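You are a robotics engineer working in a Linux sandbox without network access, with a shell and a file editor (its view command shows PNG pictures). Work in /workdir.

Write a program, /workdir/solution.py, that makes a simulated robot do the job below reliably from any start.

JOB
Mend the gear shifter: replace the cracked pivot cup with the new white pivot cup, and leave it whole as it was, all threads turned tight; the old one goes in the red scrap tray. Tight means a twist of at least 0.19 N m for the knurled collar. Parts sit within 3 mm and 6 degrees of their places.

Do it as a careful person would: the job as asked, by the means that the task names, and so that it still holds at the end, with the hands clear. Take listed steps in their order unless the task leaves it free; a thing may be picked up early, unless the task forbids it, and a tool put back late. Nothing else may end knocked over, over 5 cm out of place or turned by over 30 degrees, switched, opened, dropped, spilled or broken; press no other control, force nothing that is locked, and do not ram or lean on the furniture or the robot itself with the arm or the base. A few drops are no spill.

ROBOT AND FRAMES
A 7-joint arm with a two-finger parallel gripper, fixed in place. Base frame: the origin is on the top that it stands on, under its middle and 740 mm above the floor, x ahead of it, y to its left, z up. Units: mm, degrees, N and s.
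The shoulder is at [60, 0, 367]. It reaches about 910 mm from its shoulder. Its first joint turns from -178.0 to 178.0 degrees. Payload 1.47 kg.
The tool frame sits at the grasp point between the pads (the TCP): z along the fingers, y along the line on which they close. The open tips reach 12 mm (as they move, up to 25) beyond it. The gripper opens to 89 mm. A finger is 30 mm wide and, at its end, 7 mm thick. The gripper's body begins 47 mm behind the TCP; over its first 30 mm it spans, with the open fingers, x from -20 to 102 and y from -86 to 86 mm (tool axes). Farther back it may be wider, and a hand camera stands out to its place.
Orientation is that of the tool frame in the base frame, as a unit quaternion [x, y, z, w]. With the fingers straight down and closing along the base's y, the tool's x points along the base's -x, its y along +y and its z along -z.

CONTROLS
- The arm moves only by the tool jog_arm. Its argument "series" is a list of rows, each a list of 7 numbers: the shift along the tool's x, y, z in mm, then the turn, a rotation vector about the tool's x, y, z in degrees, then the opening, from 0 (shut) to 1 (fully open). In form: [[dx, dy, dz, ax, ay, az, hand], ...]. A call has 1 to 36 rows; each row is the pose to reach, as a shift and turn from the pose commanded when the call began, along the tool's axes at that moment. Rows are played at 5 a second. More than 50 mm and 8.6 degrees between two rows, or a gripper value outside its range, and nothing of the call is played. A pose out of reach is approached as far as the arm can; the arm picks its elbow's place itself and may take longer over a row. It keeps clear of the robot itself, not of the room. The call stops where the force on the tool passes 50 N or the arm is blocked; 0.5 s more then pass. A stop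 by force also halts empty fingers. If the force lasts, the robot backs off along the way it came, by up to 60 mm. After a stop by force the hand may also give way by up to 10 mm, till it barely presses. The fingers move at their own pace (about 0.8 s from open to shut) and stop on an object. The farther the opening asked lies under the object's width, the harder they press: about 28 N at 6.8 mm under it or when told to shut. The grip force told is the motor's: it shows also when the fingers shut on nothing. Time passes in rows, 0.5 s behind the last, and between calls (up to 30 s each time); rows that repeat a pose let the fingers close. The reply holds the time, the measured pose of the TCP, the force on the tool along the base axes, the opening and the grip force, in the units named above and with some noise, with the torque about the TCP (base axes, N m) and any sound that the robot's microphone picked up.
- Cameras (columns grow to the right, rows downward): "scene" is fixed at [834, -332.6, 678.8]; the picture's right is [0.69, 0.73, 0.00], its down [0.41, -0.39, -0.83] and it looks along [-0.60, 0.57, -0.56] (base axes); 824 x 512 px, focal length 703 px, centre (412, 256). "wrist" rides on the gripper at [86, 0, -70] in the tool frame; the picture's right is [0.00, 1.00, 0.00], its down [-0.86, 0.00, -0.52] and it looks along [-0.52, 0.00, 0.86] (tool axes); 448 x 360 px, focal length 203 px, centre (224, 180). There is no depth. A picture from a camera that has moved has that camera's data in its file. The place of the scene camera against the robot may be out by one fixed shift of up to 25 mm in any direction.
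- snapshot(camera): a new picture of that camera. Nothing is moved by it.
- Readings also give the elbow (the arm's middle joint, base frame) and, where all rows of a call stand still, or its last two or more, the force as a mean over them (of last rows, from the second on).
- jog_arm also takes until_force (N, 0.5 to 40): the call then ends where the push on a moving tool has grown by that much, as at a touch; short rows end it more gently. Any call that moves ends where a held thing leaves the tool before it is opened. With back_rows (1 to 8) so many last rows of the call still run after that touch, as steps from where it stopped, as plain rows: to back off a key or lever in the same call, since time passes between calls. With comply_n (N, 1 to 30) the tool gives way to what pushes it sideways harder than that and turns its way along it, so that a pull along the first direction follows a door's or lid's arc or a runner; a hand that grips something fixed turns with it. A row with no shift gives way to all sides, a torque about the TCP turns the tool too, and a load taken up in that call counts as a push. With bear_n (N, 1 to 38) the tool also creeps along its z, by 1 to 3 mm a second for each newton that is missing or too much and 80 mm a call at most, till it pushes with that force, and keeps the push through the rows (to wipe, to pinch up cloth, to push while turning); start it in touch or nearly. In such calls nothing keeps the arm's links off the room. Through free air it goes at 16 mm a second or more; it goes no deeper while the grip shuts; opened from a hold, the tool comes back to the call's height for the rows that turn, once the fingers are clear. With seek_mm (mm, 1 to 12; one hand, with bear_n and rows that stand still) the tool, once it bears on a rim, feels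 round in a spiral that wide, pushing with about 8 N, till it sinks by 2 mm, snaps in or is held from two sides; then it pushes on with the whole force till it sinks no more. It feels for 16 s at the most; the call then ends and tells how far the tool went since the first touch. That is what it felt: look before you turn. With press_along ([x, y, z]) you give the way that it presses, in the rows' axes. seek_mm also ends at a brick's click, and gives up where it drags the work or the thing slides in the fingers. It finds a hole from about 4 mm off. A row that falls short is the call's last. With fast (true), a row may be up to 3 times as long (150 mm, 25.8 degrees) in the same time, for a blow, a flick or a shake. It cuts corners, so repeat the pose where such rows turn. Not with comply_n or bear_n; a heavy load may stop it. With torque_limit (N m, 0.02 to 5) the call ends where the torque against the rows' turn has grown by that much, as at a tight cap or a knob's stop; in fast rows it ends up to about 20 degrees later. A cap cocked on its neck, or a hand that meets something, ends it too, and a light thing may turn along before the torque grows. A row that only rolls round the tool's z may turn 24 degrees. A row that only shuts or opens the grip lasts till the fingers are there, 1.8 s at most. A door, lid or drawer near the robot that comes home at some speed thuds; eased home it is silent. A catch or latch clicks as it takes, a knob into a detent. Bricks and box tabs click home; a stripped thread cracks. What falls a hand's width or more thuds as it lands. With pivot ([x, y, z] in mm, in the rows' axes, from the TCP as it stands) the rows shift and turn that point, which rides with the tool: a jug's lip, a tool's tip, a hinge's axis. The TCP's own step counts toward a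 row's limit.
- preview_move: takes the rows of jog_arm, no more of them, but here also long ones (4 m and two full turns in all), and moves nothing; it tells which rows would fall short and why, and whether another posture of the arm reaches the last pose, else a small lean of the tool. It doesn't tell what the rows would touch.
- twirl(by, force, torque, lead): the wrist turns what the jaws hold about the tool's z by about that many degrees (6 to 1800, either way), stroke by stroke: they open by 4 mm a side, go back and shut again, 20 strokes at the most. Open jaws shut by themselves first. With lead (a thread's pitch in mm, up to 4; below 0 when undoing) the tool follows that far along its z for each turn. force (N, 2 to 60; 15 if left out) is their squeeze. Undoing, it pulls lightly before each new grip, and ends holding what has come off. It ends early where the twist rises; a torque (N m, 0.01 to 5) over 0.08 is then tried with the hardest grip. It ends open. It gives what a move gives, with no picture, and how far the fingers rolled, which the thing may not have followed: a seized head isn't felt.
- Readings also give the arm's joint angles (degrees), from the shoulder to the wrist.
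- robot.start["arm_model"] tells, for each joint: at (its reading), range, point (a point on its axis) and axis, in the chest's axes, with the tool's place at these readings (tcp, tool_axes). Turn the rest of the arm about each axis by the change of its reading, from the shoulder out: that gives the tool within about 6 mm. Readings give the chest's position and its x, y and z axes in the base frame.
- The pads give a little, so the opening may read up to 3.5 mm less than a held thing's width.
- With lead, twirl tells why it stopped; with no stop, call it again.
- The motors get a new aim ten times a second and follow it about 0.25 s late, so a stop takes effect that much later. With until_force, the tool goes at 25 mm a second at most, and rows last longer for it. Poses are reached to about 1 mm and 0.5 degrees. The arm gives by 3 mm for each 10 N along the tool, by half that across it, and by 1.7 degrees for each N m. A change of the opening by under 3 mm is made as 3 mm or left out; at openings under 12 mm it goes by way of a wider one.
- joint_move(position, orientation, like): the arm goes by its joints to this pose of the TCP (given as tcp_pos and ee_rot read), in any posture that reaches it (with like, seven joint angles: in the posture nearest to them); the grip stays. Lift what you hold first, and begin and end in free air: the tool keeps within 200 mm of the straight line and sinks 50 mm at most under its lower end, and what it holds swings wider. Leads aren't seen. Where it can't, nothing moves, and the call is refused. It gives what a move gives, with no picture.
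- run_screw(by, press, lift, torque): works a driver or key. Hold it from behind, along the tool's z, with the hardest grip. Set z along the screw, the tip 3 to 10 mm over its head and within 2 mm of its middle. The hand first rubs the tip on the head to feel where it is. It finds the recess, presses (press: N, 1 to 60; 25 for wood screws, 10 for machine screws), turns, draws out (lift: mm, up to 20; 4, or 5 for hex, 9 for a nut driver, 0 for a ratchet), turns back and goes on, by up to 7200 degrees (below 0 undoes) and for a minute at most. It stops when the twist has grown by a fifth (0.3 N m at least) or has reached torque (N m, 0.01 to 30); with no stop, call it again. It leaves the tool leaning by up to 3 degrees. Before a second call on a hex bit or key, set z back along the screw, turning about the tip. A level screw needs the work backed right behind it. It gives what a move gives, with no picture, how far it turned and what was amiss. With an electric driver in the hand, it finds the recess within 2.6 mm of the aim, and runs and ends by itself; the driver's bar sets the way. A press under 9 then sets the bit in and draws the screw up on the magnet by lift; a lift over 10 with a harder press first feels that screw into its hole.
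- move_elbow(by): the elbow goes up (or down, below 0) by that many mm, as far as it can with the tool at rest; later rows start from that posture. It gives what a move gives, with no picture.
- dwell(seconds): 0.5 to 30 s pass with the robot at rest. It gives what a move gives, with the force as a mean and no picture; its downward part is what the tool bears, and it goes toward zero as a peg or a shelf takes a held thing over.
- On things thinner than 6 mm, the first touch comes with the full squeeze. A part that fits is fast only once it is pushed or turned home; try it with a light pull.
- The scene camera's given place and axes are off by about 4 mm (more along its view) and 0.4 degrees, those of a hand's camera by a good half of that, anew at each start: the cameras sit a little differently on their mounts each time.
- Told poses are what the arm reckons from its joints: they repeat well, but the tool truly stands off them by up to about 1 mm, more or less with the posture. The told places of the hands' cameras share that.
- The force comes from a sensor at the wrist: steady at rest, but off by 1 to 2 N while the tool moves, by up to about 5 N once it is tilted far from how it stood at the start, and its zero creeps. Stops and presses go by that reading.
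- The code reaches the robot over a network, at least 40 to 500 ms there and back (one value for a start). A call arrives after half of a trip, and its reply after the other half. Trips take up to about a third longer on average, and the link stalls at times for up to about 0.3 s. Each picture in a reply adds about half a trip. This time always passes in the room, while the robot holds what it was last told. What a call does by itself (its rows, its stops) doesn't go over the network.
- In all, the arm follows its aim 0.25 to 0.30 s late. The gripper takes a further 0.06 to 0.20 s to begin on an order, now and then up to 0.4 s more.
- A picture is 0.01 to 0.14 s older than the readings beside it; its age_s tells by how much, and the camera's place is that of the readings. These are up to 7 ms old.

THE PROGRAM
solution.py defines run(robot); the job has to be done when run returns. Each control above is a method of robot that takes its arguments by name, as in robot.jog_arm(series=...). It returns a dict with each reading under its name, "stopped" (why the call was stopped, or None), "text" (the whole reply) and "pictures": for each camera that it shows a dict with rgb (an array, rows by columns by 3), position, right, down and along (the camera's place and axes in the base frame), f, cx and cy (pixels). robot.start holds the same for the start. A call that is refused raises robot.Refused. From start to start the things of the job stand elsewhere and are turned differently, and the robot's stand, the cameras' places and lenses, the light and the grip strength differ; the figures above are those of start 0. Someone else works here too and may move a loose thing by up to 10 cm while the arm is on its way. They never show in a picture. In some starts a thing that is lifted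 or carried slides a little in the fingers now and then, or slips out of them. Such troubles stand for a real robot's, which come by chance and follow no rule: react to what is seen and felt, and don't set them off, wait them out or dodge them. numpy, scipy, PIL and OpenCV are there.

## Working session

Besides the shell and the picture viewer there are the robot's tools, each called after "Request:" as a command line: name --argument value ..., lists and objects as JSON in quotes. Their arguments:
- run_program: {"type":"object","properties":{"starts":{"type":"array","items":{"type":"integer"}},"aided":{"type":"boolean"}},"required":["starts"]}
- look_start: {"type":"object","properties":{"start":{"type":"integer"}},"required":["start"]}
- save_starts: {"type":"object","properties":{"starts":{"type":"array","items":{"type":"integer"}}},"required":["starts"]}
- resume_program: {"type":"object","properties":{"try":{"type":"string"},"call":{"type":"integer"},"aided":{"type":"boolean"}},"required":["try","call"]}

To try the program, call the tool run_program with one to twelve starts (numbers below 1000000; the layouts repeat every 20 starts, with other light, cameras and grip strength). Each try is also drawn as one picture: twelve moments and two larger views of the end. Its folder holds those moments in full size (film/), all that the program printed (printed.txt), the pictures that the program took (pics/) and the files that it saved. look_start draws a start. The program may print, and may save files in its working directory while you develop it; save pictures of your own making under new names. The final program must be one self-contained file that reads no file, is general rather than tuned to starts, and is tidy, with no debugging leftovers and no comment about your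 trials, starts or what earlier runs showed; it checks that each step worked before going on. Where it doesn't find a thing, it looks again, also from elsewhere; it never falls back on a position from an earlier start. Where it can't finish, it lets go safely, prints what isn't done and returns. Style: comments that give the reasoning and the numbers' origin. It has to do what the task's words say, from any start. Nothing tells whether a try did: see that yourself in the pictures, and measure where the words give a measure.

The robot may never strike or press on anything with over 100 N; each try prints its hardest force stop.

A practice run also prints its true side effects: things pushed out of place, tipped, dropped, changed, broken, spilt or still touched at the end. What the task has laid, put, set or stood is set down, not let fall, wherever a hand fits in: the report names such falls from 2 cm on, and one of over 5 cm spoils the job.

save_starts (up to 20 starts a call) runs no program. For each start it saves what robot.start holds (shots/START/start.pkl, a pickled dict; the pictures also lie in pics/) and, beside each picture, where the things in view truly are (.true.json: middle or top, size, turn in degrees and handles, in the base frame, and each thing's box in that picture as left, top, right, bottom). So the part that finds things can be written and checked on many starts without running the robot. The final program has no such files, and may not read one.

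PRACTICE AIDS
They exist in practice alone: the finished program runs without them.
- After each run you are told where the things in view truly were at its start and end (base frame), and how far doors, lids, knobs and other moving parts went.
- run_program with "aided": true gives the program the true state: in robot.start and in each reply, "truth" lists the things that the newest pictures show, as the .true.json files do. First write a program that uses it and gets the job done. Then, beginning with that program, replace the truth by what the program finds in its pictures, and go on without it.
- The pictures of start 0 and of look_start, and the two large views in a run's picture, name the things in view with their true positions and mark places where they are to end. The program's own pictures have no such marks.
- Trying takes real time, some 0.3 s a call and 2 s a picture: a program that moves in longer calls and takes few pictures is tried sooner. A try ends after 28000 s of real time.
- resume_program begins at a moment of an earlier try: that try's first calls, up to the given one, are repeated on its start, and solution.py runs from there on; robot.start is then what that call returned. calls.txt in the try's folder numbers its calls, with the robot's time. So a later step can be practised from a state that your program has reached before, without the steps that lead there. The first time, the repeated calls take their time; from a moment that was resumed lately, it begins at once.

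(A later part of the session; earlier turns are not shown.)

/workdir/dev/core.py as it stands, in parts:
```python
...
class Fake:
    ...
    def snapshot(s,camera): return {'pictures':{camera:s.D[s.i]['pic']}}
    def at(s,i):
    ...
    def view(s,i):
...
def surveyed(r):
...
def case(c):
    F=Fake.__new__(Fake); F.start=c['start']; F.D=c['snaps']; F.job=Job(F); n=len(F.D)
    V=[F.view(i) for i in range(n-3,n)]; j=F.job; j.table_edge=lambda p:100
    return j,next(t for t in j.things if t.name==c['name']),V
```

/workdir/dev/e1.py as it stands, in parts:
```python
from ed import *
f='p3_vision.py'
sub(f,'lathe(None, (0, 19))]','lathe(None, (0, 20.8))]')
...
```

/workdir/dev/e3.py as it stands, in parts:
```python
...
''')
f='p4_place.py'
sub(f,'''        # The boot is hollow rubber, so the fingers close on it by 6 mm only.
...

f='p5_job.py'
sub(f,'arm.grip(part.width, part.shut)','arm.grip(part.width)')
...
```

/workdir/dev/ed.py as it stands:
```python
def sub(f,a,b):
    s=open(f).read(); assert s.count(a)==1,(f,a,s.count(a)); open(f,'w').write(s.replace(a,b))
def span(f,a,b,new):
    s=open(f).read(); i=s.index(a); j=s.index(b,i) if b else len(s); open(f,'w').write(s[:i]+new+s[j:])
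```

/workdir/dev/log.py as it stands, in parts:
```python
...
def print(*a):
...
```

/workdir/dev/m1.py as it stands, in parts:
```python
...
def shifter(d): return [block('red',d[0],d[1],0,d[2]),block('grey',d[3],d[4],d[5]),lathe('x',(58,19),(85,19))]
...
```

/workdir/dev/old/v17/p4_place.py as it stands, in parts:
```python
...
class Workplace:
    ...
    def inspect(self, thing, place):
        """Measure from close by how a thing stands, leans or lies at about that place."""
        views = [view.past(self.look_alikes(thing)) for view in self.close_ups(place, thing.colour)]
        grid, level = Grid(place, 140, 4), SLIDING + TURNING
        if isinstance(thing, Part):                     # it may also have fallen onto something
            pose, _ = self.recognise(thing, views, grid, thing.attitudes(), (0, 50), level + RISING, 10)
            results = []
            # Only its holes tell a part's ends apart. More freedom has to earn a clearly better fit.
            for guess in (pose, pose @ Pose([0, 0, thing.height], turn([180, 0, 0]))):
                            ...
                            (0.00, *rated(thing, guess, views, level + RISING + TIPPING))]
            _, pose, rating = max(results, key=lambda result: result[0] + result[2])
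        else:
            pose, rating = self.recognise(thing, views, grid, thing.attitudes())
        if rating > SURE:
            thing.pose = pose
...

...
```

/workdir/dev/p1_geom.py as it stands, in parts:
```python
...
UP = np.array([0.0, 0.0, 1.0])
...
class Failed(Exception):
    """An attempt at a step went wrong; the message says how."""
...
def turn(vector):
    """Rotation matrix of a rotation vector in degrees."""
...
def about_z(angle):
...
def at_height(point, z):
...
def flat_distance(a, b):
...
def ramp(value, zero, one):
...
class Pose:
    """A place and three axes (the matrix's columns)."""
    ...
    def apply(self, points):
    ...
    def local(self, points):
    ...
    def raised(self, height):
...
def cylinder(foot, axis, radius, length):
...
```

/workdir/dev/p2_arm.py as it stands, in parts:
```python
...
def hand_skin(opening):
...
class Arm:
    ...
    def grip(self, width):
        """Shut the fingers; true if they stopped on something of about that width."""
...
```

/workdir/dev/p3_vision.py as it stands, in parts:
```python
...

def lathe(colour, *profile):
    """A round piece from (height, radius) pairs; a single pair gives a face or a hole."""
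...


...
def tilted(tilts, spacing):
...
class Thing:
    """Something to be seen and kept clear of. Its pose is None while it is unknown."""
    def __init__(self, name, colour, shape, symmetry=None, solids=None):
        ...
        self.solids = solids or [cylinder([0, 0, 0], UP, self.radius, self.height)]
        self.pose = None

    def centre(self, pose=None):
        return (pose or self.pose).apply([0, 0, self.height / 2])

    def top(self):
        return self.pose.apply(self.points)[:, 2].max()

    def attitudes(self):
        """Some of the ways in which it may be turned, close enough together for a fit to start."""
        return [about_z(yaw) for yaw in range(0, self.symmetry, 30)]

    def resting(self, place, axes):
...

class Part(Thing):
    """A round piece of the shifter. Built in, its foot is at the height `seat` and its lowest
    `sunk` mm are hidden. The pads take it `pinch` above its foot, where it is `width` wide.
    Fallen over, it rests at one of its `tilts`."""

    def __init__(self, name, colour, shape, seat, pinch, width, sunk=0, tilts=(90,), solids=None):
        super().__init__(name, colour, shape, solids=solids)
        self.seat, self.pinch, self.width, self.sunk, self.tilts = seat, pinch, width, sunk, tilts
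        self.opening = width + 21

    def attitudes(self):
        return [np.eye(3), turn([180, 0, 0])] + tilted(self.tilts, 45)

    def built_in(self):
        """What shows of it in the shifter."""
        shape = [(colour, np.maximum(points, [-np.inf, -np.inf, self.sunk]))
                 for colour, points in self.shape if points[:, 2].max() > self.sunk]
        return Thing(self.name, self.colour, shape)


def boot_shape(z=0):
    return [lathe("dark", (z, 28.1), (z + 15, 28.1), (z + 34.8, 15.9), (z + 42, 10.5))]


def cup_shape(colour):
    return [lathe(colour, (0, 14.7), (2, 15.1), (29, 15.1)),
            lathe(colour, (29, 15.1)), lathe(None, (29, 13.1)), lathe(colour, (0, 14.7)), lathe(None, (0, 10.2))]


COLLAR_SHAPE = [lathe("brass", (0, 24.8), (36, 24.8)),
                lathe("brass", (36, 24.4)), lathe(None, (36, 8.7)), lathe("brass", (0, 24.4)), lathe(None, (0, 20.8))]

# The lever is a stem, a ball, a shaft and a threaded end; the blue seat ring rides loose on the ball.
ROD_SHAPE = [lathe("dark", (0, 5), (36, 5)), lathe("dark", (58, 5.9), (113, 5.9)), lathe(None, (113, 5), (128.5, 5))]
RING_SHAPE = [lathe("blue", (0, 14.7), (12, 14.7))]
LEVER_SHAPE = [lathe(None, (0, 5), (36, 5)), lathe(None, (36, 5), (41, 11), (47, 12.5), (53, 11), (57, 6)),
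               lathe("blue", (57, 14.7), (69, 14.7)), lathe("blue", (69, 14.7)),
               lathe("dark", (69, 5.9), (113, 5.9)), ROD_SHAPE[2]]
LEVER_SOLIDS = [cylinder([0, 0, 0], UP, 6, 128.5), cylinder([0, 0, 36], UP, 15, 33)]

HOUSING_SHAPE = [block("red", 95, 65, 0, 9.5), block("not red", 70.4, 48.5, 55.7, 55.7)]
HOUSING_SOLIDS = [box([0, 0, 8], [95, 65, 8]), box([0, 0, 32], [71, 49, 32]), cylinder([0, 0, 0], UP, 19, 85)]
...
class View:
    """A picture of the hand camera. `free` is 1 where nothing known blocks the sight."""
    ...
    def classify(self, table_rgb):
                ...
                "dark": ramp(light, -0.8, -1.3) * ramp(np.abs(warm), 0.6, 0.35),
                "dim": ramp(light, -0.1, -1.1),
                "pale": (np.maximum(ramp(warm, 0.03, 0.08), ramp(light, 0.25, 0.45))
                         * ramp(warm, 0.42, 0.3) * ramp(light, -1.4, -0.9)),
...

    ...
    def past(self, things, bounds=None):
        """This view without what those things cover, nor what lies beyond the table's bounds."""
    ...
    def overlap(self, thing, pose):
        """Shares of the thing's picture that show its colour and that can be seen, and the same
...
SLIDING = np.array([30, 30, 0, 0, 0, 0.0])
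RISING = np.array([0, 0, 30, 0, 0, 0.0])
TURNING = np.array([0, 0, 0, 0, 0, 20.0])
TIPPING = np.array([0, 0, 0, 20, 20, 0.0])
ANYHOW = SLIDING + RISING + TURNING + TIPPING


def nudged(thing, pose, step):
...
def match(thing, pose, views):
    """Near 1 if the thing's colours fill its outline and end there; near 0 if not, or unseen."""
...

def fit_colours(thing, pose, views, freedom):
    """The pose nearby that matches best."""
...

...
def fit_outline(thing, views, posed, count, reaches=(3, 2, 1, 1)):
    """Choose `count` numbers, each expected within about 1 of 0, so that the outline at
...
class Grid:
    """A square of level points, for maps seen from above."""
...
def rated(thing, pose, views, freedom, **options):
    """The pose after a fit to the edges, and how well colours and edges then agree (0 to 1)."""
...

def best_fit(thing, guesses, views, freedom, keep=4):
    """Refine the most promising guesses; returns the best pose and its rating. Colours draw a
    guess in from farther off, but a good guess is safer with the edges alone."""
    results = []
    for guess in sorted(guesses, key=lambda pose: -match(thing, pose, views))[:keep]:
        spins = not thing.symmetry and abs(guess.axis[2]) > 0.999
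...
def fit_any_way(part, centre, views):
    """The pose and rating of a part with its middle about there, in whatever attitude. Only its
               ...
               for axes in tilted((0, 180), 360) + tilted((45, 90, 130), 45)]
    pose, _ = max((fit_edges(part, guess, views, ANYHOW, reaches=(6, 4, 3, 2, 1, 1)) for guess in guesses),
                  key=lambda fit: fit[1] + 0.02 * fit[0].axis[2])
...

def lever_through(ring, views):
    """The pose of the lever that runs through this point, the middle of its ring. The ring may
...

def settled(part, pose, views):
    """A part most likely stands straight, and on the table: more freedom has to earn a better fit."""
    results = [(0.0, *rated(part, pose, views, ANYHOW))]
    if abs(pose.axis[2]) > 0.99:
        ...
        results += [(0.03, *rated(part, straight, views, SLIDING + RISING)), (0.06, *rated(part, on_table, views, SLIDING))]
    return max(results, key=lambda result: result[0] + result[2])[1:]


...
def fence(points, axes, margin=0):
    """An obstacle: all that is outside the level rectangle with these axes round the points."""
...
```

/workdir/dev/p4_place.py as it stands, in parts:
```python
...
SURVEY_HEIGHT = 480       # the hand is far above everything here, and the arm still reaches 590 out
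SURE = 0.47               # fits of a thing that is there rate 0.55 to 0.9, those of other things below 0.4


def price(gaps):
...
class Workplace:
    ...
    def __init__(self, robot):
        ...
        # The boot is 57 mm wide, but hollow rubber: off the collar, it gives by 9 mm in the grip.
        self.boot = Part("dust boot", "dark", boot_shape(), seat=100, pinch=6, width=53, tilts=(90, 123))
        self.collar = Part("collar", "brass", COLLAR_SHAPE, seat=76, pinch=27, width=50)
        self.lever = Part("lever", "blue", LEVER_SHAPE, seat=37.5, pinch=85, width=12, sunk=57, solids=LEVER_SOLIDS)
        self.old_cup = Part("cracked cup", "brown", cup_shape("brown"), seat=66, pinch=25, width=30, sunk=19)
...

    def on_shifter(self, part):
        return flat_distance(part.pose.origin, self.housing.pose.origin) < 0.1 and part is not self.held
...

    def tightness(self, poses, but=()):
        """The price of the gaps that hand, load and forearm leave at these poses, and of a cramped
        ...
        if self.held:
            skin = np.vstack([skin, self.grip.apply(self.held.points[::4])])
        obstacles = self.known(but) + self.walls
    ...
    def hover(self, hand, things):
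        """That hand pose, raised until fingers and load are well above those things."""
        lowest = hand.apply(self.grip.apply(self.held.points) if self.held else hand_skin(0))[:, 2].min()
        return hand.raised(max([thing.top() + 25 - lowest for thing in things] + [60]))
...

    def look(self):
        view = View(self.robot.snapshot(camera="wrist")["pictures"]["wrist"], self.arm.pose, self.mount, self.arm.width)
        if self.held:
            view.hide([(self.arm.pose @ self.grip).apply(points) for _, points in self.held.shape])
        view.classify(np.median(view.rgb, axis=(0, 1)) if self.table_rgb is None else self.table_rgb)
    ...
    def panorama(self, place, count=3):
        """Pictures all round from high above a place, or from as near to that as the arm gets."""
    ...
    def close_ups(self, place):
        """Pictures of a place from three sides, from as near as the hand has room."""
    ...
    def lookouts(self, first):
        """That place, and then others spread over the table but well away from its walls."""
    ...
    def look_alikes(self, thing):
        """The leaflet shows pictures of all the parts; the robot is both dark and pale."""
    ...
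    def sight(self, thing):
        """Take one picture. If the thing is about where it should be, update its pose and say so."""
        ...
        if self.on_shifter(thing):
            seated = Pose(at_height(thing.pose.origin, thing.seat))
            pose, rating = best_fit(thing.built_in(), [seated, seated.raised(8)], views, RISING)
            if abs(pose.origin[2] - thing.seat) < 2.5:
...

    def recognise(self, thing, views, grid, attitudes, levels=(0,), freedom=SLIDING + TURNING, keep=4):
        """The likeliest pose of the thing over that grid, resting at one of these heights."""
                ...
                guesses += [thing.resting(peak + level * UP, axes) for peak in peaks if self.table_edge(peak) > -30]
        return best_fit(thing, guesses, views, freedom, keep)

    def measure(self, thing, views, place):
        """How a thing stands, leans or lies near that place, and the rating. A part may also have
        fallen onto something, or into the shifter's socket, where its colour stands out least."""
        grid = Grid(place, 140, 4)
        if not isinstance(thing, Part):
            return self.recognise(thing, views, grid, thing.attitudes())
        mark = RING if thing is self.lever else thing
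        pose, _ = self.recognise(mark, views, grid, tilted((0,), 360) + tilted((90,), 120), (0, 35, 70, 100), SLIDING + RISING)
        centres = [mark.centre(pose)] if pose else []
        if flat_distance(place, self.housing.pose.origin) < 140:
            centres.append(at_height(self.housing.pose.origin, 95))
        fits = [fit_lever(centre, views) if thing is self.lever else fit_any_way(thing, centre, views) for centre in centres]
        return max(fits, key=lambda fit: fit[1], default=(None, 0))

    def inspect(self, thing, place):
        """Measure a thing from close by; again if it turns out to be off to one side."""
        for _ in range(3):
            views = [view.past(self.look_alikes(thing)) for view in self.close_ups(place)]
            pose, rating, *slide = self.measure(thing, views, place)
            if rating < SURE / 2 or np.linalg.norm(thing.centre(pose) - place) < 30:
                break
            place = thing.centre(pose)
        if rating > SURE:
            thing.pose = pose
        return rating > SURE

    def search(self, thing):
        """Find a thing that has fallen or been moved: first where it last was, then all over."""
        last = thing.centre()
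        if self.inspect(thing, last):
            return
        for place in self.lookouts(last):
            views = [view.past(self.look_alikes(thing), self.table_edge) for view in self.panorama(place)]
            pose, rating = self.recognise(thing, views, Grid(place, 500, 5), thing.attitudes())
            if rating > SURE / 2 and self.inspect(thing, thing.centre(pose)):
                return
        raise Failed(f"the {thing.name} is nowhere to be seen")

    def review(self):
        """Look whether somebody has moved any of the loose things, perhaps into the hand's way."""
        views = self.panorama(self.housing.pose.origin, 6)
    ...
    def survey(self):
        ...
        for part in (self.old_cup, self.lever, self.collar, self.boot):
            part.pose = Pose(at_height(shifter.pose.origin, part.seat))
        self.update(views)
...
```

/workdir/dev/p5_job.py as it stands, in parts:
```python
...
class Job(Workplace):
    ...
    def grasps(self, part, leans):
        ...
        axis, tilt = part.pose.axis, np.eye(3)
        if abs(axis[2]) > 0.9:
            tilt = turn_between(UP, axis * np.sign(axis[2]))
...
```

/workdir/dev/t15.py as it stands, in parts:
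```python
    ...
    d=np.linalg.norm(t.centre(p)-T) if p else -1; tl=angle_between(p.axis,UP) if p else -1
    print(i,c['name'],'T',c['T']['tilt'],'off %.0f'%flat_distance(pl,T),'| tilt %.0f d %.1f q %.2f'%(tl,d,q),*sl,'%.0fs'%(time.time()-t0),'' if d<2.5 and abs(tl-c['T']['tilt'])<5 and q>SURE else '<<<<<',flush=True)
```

View /workdir/dev/a.png

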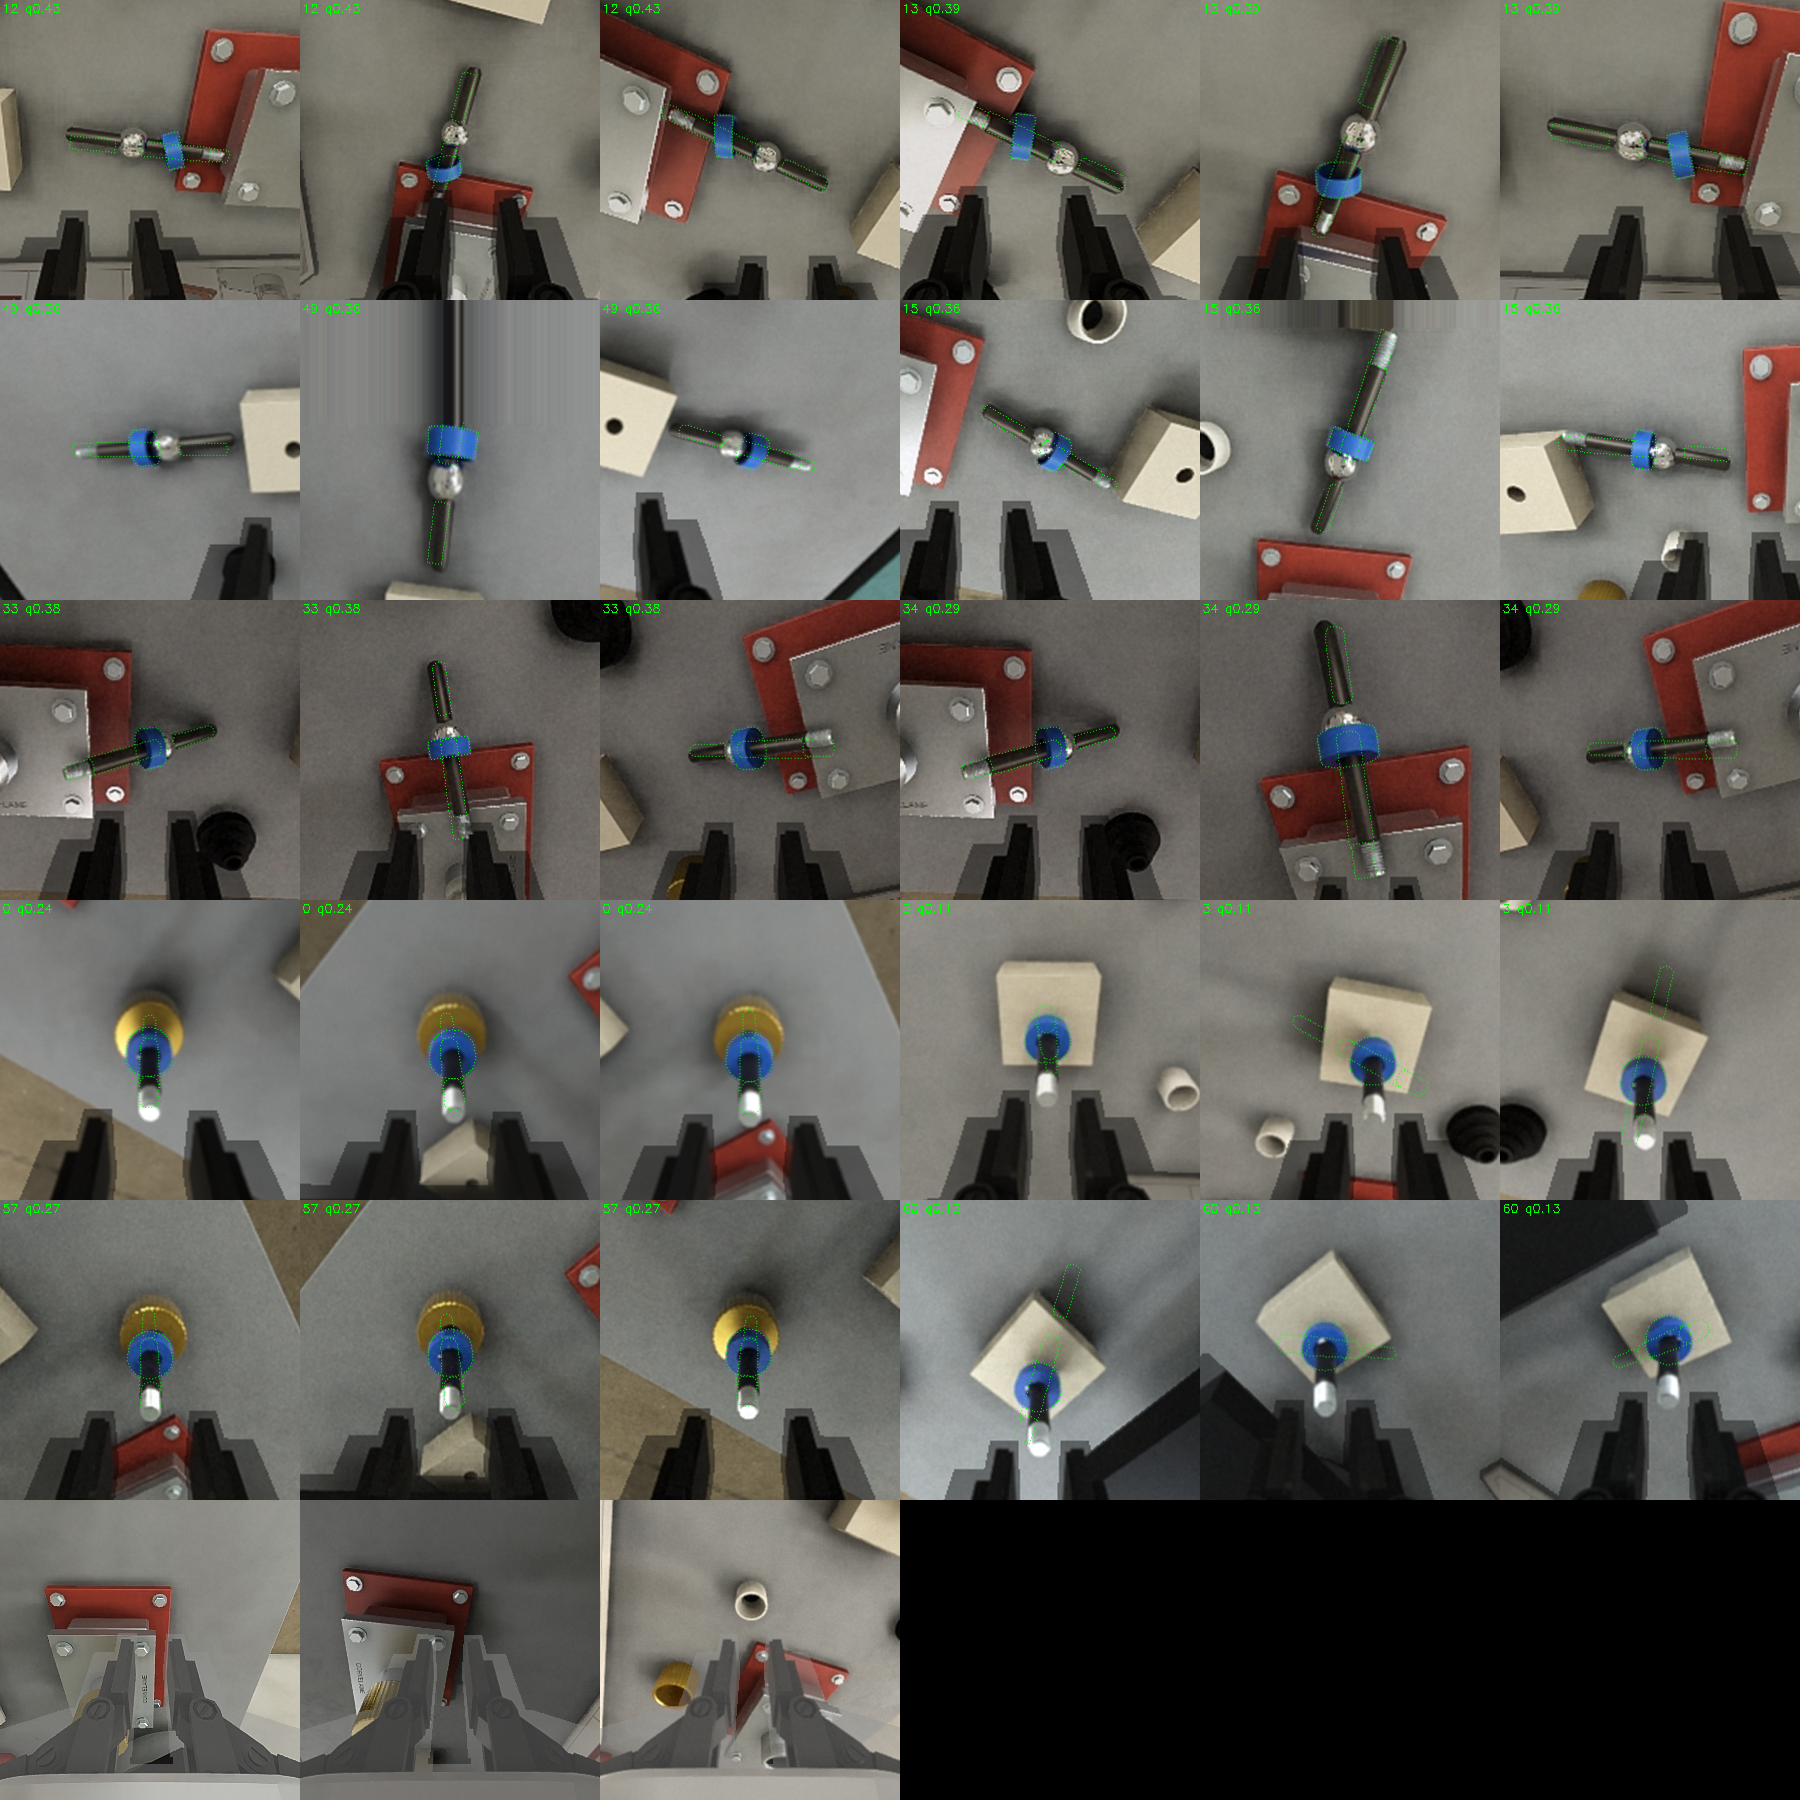

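```bash
cd /workdir/dev; python3 - <<'E'
from ed import *
sub('p3_vision.py','''                "dim": ramp(light, -0.1, -1.1),
''','')
span('p3_vision.py','\n# The lever is a stem, a ball','HOUSING_SHAPE =','\n')
span('p3_vision.py','class Part(Thing)','def boot_shape(','''class Part(Thing):
    """A round piece of the shifter. Built in, its foot is at the height `seat` and its lowest
    `sunk` mm are hidden. The pads take it `pinch` above its foot, where it is `width` wide."""
    sag = 0                                     # extra room under it, for sliding in the fingers

    def __init__(self, name, colour, shape, seat, pinch, width, sunk=0, solids=None):
        super().__init__(name, colour, shape, solids=solids)
        self.seat, self.pinch, self.width, self.sunk = seat, pinch, width, sunk
        self.opening = width + 21

    def built_in(self):
        """What shows of it in the shifter."""
        shape = [(colour, np.maximum(points, [-np.inf, -np.inf, self.sunk]))
                 for colour, points in self.shape if points[:, 2].max() > self.sunk]
        return Thing(self.name, self.colour, shape)


class Lever(Part):
    """The lever, with the blue seat ring that rides loose on it and by which it is found."""
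    sag = 20

    def __init__(self):
        solids = [cylinder([0, 0, 0], UP, 6, 128.5), cylinder([0, 0, 36], UP, 15, 33)]
        super().__init__("lever", "blue", lever_shape(), seat=37.5, pinch=85, width=12, sunk=57, solids=solids)
        self.mark = Thing("seat ring", "blue", [lathe("blue", (0, 14.7), (12, 14.7))])

    def found_at(self, pose):
        """Lying, it is known by its ring alone, and pinched clear of wherever that has slid to."""
        self.pose, self.shape, self.pinch = pose, lever_shape(), 85
        if pose.axis[2] < STEEP:
            ring = pose.local(self.mark.pose.apply(self.mark.points))
            self.shape, self.pinch = [("blue", ring)], ring[:, 2].max() + 20


def lever_shape(slide=0):
    """Stem, ball, shaft, the ring `slide` above the ball, more shaft, and the threaded end."""
    foot, top = 57 + slide, 69 + slide
    bare = [lathe("dark", (57, 5.9), (foot, 5.9))] if slide else []
    return [lathe("dark", (0, 5), (36, 5)), lathe(None, (36, 5), (41, 11), (47, 12.5), (53, 11), (57, 6)), *bare,
            lathe("blue", (foot, 14.7), (top, 14.7)), lathe("blue", (top, 14.7)),
            lathe("dark", (top, 5.9), (113, 5.9)), lathe(None, (113, 5), (128.5, 5))]


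''')
sub('p3_vision.py','''        self.pose = None

''','''        self.pose = None
        self.mark = self                        # what is looked for to find it

    def found_at(self, pose):
        self.pose = pose

''')
sub('p3_vision.py','''        return [about_z(yaw) for yaw in range(0, self.symmetry, 30)]
''','''        if self.symmetry:
            return [about_z(yaw) for yaw in range(0, self.symmetry, 30)]
        return [np.eye(3)] + tilted((90,), 120)
''')
sub('p3_vision.py','''def lathe(colour''','''STEEP = 0.9               # up to this cosine (26 degrees) a part counts as standing


def lathe(colour''')
span('p3_vision.py','def lever_through(','def settled(','''def fit_lever(ring, views):
    """The same for the lever, given the middle of its ring. If it lies, the ring may have slid."""
    levers = {slide: Thing("lever", "blue", lever_shape(slide)) for slide in range(0, 41, 5)}
    guesses = [(slide, Pose(ring - (63 + slide) * axes[:, 2], axes))
               for axes in [np.eye(3)] + tilted((15, 35), 30) + tilted((60, 88), 10)
               for slide in ((0, 20, 40) if axes[2, 2] < 0.6 else (0,))]
    guesses.sort(key=lambda guess: -match(levers[guess[0]], guess[1], views))
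    fits = [(lever, *rated(lever, guess @ Pose([0, 0, first - slide]), views, ANYHOW, reaches=FROM_AFAR))
            for first, guess in guesses[:8] for slide, lever in levers.items() if guess.axis[2] < 0.6 or not slide]
    lever, pose, _ = max(fits, key=lambda fit: fit[2])
    pose, rating = settled(lever, pose, views)
    return pose, rating + 0.1 * (pose.axis[2] < STEEP)      # lying, it mirrors the lamps and rates lower


''')
sub('p3_vision.py','ANYHOW, reaches=(6, 4, 3, 2, 1, 1)) for guess','ANYHOW, reaches=FROM_AFAR) for guess')
sub('p3_vision.py','''ANYHOW = SLIDING + RISING + TURNING + TIPPING
''','''ANYHOW = SLIDING + RISING + TURNING + TIPPING
FROM_AFAR = (6, 4, 3, 2, 1, 1)      # pixels within which edges are sought, round by round
''')
sub('p4_place.py','''Part("lever", "blue", LEVER_SHAPE, seat=37.5, pinch=85, width=12, sunk=57, solids=LEVER_SOLIDS)''','Lever()')
sub('p4_place.py',', tilts=(90, 123))',')')
span('p4_place.py','    def measure(','    def review(','''    def measure(self, thing, views, place):
        """How a thing stands, leans or lies near that place, and the rating. A part may also have
        fallen onto something, or into the shifter's socket, where its colour stands out least."""
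        grid, mark = Grid(place, 140, 4), thing.mark
        if not isinstance(thing, Part):
            return self.recognise(thing, views, grid, thing.attitudes())
        pose, _ = self.recognise(mark, views, grid, mark.attitudes(), (0, 35, 70, 100), SLIDING + RISING)
        centres = [mark.centre(pose) if pose else place]
        if flat_distance(place, self.housing.pose.origin) < 140:
            centres.append(at_height(self.housing.pose.origin, 95))
        pose, rating = max((fit_any_way(mark, centre, views) for centre in centres), key=lambda fit: fit[1])
        if thing is self.lever:
            mark.pose = pose
            pose, rating = fit_lever(mark.centre(), views)
        seated = self.seated(thing)
        in_seat = np.linalg.norm(thing.centre(pose) - thing.centre(seated)) < 2.5 and pose.axis[2] > 0.999
        return seated if in_seat else pose, rating

    def inspect(self, thing, place):
        """Measure a thing from close by, and again if it turns out to be off to one side."""
        for _ in range(3):
            views = [view.past(self.look_alikes(thing)) for view in self.close_ups(place)]
            pose, rating = self.measure(thing, views, place)
            if rating < LIKELY or np.linalg.norm(thing.centre(pose) - place) < 40:
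                break
            place = thing.centre(pose)
        if rating > SURE:
            thing.found_at(pose)
        return rating > SURE

    def search(self, thing):
        """Find a thing that has fallen or been moved: first where it last was, then all over."""
        last, mark = thing.centre(), thing.mark
        if self.inspect(thing, last):
            return
        for place in self.lookouts(last):
            views = [view.past(self.look_alikes(thing), self.table_edge) for view in self.panorama(place)]
            pose, rating = self.recognise(mark, views, Grid(place, 500, 5), mark.attitudes(), (0, 60))
            if rating > LIKELY and self.inspect(thing, mark.centre(pose)):
                return
        raise Failed(f"the {thing.name} is nowhere to be seen")

''')
sub('p4_place.py','''those of other things below 0.4
''','''those of other things below 0.4
LIKELY = 0.25             # worth a closer look
''')
sub('p4_place.py','''    def on_shifter(self, part):''','''    def seated(self, part):
        return Pose(at_height(self.housing.pose.origin, part.seat))

    def on_shifter(self, part):''')
sub('p4_place.py','''            seated = Pose(at_height(thing.pose.origin, thing.seat))
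''','''            seated = self.seated(thing)
''')
sub('p4_place.py','''part.pose = Pose(at_height(shifter.pose.origin, part.seat))''','''part.pose = self.seated(part)''')
sub('p4_place.py',''', freedom=SLIDING + TURNING, keep=4):''',''', freedom=SLIDING + TURNING):''')
sub('p4_place.py','''best_fit(thing, guesses, views, freedom, keep)''','''best_fit(thing, guesses, views, freedom)''')
sub('p3_vision.py','views, freedom, keep=4):','views, freedom):')
sub('p3_vision.py','[:keep]:','[:4]:')
sub('p3_vision.py','Refine the most promising guesses','Refine the four most promising guesses')
E
python3 t15.py "range(0,72,2)" > /tmp/a.txt 2>&1 & python3 t15.py "range(1,72,2)" > /tmp/b.txt 2>&1; wait; sort -n /tmp/a.txt /tmp/b.txt | grep "lever\|<<<\|Err\|File"
```

```text
0 lever T 0 off 1 | tilt 0 d 1.0 q 0.65 3s 
3 lever T 0 off 1 | tilt 0 d 0.7 q 0.65 3s 
12 lever T 86 off 33 | tilt 77 d 8.1 q 0.62 8s <<<<<
13 lever T 86 off 22 | tilt 88 d 4.1 q 0.57 10s <<<<<
15 lever T 88 off 63 | tilt 90 d 0.8 q 0.71 10s 
16 lever T 96 off 140 | tilt 58 d 95.4 q 0.33 7s <<<<<
17 lever T 96 off 140 | tilt 89 d 59.7 q 0.26 10s <<<<<
18 dust boot T 180 off 538 | tilt 86 d 1030.0 q 0.35 2s <<<<<
19 dust boot T 180 off 538 | tilt 41 d 1036.9 q 0.27 3s <<<<<
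20 dust boot T 122 off 116 | tilt 55 d 6.5 q 0.68 3s <<<<<
31 white cup T 0 off 155 | tilt 30 d 271.5 q 0.70 4s <<<<<
33 lever T 58 off 6 | tilt 58 d 0.3 q 0.73 10s 
34 lever T 58 off 6 | tilt 58 d 0.5 q 0.70 10s 
35 dust boot T 122 off 190 | tilt 58 d 27.0 q 0.73 2s <<<<<
38 lever T 0 off 0 | tilt 0 d 0.4 q 0.70 3s 
48 white cup T 47 off 4 | tilt 30 d 148.3 q 0.55 5s <<<<<
49 lever T 88 off 112 | tilt 89 d 11.3 q 0.63 9s <<<<<
50 lever T 96 off 95 | tilt 76 d 72.4 q 0.21 9s <<<<<
51 lever T 96 off 95 | tilt 61 d 83.8 q 0.22 9s <<<<<
57 lever T 0 off 1 | tilt 0 d 0.6 q 0.70 3s 
59 lever T 0 off 1 | tilt 0 d 0.9 q 0.68 3s 
60 lever T 0 off 1 | tilt 0 d 0.3 q 0.67 3s 
63 lever T 0 off 1 | tilt 0 d 0.3 q 0.65 3s 
68 lever T 0 off 1 | tilt 0 d 0.5 q 0.68 3s 
71 lever T 0 off 1 | tilt 0 d 0.8 q 0.65 3s 
```

```bash
cd /workdir/dev; python3 t16.py 31,48,35,12
```

```text
(no output)
```

View /workdir/dev/a.png

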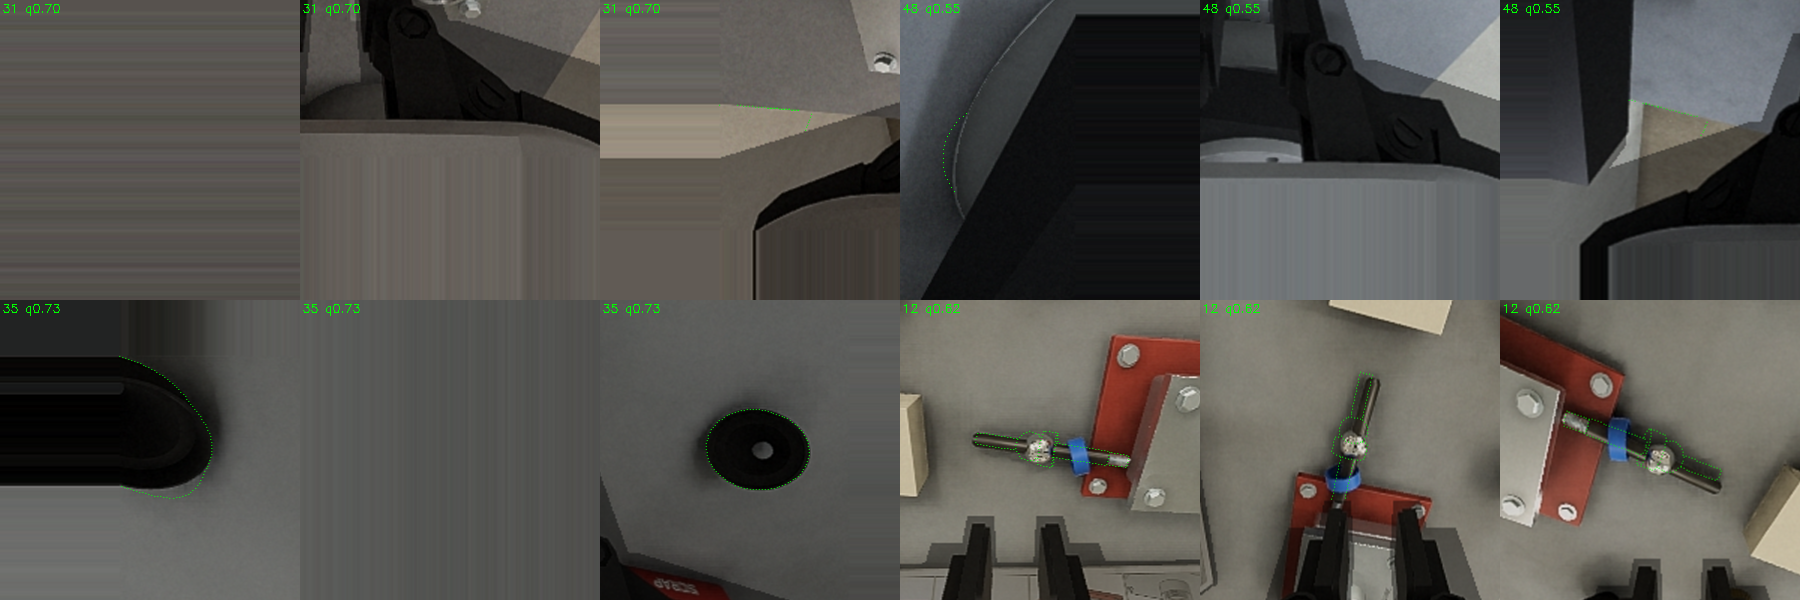

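```bash
cd /workdir/dev; python3 - <<'E'
from ed import *
span('p3_vision.py','def fit_lever(','def settled(','''def fit_lever(ring, views):
    """The same for the lever, given the middle of its ring. If it lies, the ring may have slid."""
    def through_ring(axes, slide):
        return Pose(ring - (63 + slide) * axes[:, 2], axes)

    def swing(axes, slide):
        return fit_outline(levers[slide], views, lambda x: through_ring(axes @ turn([*20 * x, 0]), slide), 2)

    def slides(axes):
        return list(levers) if axes[2, 2] < 0.6 else [0]

    levers = {slide: Thing("lever", "blue", lever_shape(slide)) for slide in range(0, 41, 4)}
    attitudes = [np.eye(3)] + tilted((8, 16, 30), 30) + tilted((45, 60, 75, 87), 6)
    attitudes.sort(key=lambda axes: -max(match(levers[s], through_ring(axes, s), views) for s in slides(axes)[::4]))
    pose, _, slide = max(((*swing(axes, slide), slide) for axes in attitudes[:16] for slide in slides(axes)),
                         key=lambda fit: fit[1])
    pose, rating = settled(levers[slide], pose, views)
    return pose, rating + 0.1 * (pose.axis[2] < STEEP)      # lying, it mirrors the lamps and rates lower


''')
sub('p3_vision.py','''    return max(results, key=lambda result: result[0] + result[2])[1:]
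''','''    _, pose, rating = max(results, key=lambda result: result[0] + result[2])
    return pose, rating * min(sum(view.overlap(part, pose)[1] for view in views) / 1.2, 1)
''')
sub('p3_vision.py','''more freedom has to earn a better fit."""''','''more freedom has to earn a better fit.
    A sliver fits almost anywhere, so the full rating takes more than one whole view of it."""''')
sub('p4_place.py','''        pose, _ = self.recognise(mark, views, grid, mark.attitudes(), (0, 35, 70, 100), SLIDING + RISING)
''','''        pose, _ = self.recognise(mark, [view.past([], self.table_edge) for view in views], grid,
                                 mark.attitudes(), (0, 35, 70, 100), SLIDING + RISING)
''')
sub('core.py',"j.table_edge=lambda p:100","j.table_edge=edge_of(c['run'])")
open('core.py','a').write('''
def edge_of(r):
    f='/tmp/edge_%s.pkl'%r
    if not os.path.exists(f):
        j=surveyed(r)[1]; pickle.dump((j.table_points,j.table_axes),open(f,'wb'))
    return fence(*pickle.load(open(f,'rb')))
''')
E
python3 t15.py "range(0,36)" > /tmp/a.txt 2>&1 & python3 t15.py "range(36,72)[::-1]" > /tmp/b.txt 2>&1; wait; sort -n /tmp/a.txt /tmp/b.txt | grep "lever\|<<<\|Err\|File"
```

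```text
0 lever T 0 off 1 | tilt 0 d 1.0 q 0.64 4s 
3 lever T 0 off 1 | tilt 0 d 0.7 q 0.65 4s 
12 lever T 86 off 33 | tilt 84 d 6.9 q 0.64 10s <<<<<
13 lever T 86 off 22 | tilt 86 d 8.6 q 0.57 14s <<<<<
15 lever T 88 off 63 | tilt 91 d 5.6 q 0.69 13s <<<<<
16 lever T 96 off 140 | tilt 37 d 86.5 q 0.27 8s <<<<<
17 lever T 96 off 140 | tilt 84 d 59.8 q 0.25 14s <<<<<
18 dust boot T 180 off 538 | tilt 86 d 1030.0 q 0.32 2s <<<<<
19 dust boot T 180 off 538 | tilt 41 d 1036.9 q 0.27 3s <<<<<
20 dust boot T 122 off 116 | tilt 55 d 6.5 q 0.68 3s <<<<<
33 lever T 58 off 6 | tilt 57 d 0.2 q 0.71 11s 
34 lever T 58 off 6 | tilt 57 d 0.3 q 0.69 12s 
35 dust boot T 122 off 190 | tilt 58 d 27.0 q 0.73 3s <<<<<
38 lever T 0 off 0 | tilt 0 d 0.4 q 0.70 4s 
49 lever T 88 off 112 | tilt 87 d 7.7 q 0.66 12s <<<<<
50 lever T 96 off 95 | tilt 60 d 73.7 q 0.22 11s <<<<<
51 lever T 96 off 95 | tilt 85 d 75.1 q 0.19 11s <<<<<
57 lever T 0 off 1 | tilt 0 d 0.6 q 0.70 4s 
59 lever T 0 off 1 | tilt 0 d 0.9 q 0.69 3s 
60 lever T 0 off 1 | tilt 0 d 0.4 q 0.67 4s 
63 lever T 0 off 1 | tilt 0 d 0.3 q 0.66 4s 
68 lever T 0 off 1 | tilt 0 d 0.6 q 0.69 4s 
71 lever T 0 off 1 | tilt 0 d 0.8 q 0.65 4s 
```

```bash
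cd /workdir/dev; sed -i "s/,\*sl,'%.0fs'/,'along %.1f dz %.1f'%((t.centre(p)-T)@p.axis,(t.centre(p)-T)[2]),'%.0fs'/" t15.py; python3 t15.py 12,13 & python3 t15.py 15,49; wait; python3 t16.py 12,13,15,49
```

```text
12 lever T 86 off 33 | tilt 84 d 6.9 q 0.64 along 6.8 dz -0.3 12s <<<<<
15 lever T 88 off 63 | tilt 91 d 5.6 q 0.69 along 5.5 dz 1.0 13s <<<<<
49 lever T 88 off 112 | tilt 87 d 7.7 q 0.66 along 7.6 dz 0.6 12s <<<<<
13 lever T 86 off 22 | tilt 86 d 8.6 q 0.57 along 8.6 dz 1.6 13s <<<<<
```

```bash
cd /workdir/dev; python3 - <<'E'
from ed import *
sub('p4_place.py','''    def tightness(self, poses, but=()):''','''    def load(self):
        """Points of the held part in the tool's axes, as far down as it may have slid."""
        points = self.held.points[::4]
        return self.grip.apply(np.vstack([points, points - self.held.sag * UP]))

    def tightness(self, poses, but=()):''')
sub('p4_place.py','np.vstack([skin, self.grip.apply(self.held.points[::4])])','np.vstack([skin, self.load()])')
sub('p4_place.py','hand.apply(self.grip.apply(self.held.points) if self.held else hand_skin(0))','hand.apply(self.load() if self.held else hand_skin(0))')
sub('p4_place.py','''    def look(self):
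        view = View(self.robot.snapshot(camera="wrist")["pictures"]["wrist"], self.arm.pose, self.mount, self.arm.width)
        if self.held:
''','''    def look(self, at_load=False):
        picture = self.robot.snapshot(camera="wrist")["pictures"]["wrist"]
        view = View(picture, self.arm.pose, self.mount, self.arm.width)
        if self.held and not at_load:
''')
sub('p4_place.py','''    def recognise(''','''    def slippage(self):
        """How far the held part is seen to have slid down in the fingers."""
        pose = self.arm.pose @ self.grip
        seen, rating = best_fit(self.held, [pose.raised(-k) for k in range(0, 41, 5)], [self.look(at_load=True)], RISING)
        return pose.origin[2] - seen.origin[2] if rating > SURE else 0.0

    def recognise(''')
sub('p5_job.py','if abs(axis[2]) > 0.9:','if abs(axis[2]) > STEEP:')
E
cat > t18.py <<'E'
from core import *
NM={'dust boot':'rubber dust boot','collar':'knurled collar','lever':'shift lever','cracked cup':'cracked pivot cup','white cup':'white pivot cup'}
import core
_b=best_fit; Q=[0]
def bf(*a): r=_b(*a); Q[0]=r[1]; return r
core.best_fit=bf
for f in sorted(glob.glob('/workdir/runs/01[57]*/log.txt')):
    r=f.split('/')[-2]; F=Fake(r); o=[]
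    for i,d in enumerate(F.D):
        if d['state']['held']:
            j=F.at(i); s=j.slippage(); T=[t['centre'] for t in d['truth'] or [] if t['name']==NM[j.held.name]]
            o.append('%s %.1f (T %s) q%.2f'%(j.held.name[:5],s,round(j.held.centre(j.arm.pose@j.grip)[2]-T[0][2]) if T else '-',Q[0]))
    # full-shape rating of the built-in lever
    for i,d in enumerate(F.D):
        j=F.at(i)
        if j.lever.pose and j.on_shifter(j.lever) and not j.on_shifter(j.collar) and not j.held and flat_distance(j.arm.pose.origin,j.lever.pose.origin)<5:
            o.append('in %.2f'%best_fit(j.lever,[j.lever.pose],[j.look()],SLIDING)[1]); j.sight(j.lever); o.append('%.2f'%Q[0])
    print(r,*o)
E
python3 t18.py
```

```text
015_start120 lever -0.6 (T 0) q0.60 crack -5.6 (T -5) q0.63 in 0.66 0.71 in 0.63 0.66
015_start121 lever 0.0 (T 0) q0.62 crack -1.5 (T 0) q0.61 in 0.62 0.68 in 0.58 0.65
015_start122 lever 0.2 (T -1) q0.65 crack -0.7 (T -1) q0.70 in 0.64 0.68 in 0.63 0.66
015_start123 lever -0.5 (T 0) q0.65 crack -1.1 (T 0) q0.61 in 0.67 0.71 in 0.62 0.69
015_start124 lever -1.3 (T 0) q0.59 crack -1.0 (T 0) q0.63 crack -1.3 (T 1) q0.66 crack -1.5 (T 1) q0.56 crack -2.2 (T 0) q0.58 crack -2.1 (T 0) q0.56 crack -1.9 (T 0) q0.56 crack -0.5 (T 0) q0.71 in 0.61 0.67 in 0.59 0.65 in 0.58 0.57 in 0.58 0.58 in 0.59 0.53 in 0.56 0.57 in 0.56 0.52 in 0.59 0.56
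015_start128 lever -0.4 (T 1) q0.54 crack -1.3 (T 1) q0.72 in 0.62 0.69
015_start131 lever -0.4 (T 1) q0.66 crack -1.6 (T 0) q0.67 in 0.64 0.68 in 0.60 0.66
015_start135 lever -0.4 (T 0) q0.64 crack -0.2 (T 1) q0.58 in 0.66 0.70 in 0.65 0.71
015_start137 lever -0.3 (T -1) q0.62 crack -0.1 (T 0) q0.57 in 0.64 0.70
015_start62 lever -0.8 (T 0) q0.64 crack -1.2 (T 1) q0.64 in 0.65 0.66 in 0.62 0.69
015_start66 lever -2.0 (T 0) q0.63 crack -0.3 (T 1) q0.73 in 0.66 0.70 in 0.63 0.68
015_start70 lever -0.6 (T 0) q0.64 crack -0.2 (T 1) q0.59 in 0.65 0.69 in 0.63 0.69
017_start128 lever -0.6 (T 0) q0.61 in 0.63 0.68
017_start137 lever -0.4 (T 0) q0.65 crack -0.6 (T 1) q0.58 in 0.65 0.71 in 0.64 0.65
017_start143 lever 0.1 (T 0) q0.65 crack -1.7 (T 0) q0.62 in 0.66 0.70 in 0.61 0.66
017_start144 lever -0.4 (T 0) q0.60 crack -0.8 (T 0) q0.71 in 0.64 0.69 in 0.64 0.70
017_start145 lever 0.6 (T 0) q0.61 crack -1.2 (T 1) q0.64 lever 26.4 (T 25) q0.62 lever 23.7 (T 23) q0.58 in 0.63 0.69 in 0.58 0.67
017_start146 lever -0.5 (T 0) q0.61 crack -0.4 (T -1) q0.70 in 0.61 0.62 in 0.60 0.66
017_start147 lever -0.3 (T 0) q0.64 crack -1.1 (T 0) q0.65 crack -4.0 (T -1) q0.47 in 0.61 0.66 in 0.61 0.67
017_start154 lever 0.1 (T 0) q0.66 crack -1.7 (T 0) q0.67 in 0.69 0.72 in 0.62 0.69
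017_start155 lever 0.5 (T 1) q0.65 crack -1.5 (T 0) q0.55 in 0.63 0.69 in 0.63 0.68
017_start156 lever -0.4 (T 0) q0.60 in 0.70 0.73
017_start157 lever -0.3 (T 0) q0.57 crack -1.1 (T 1) q0.58 in 0.62 0.66 in 0.61 0.65
017_start158 lever -0.0 (T 0) q0.63 crack -0.9 (T 0) q0.71 in 0.66 0.69 in 0.70 0.72
```

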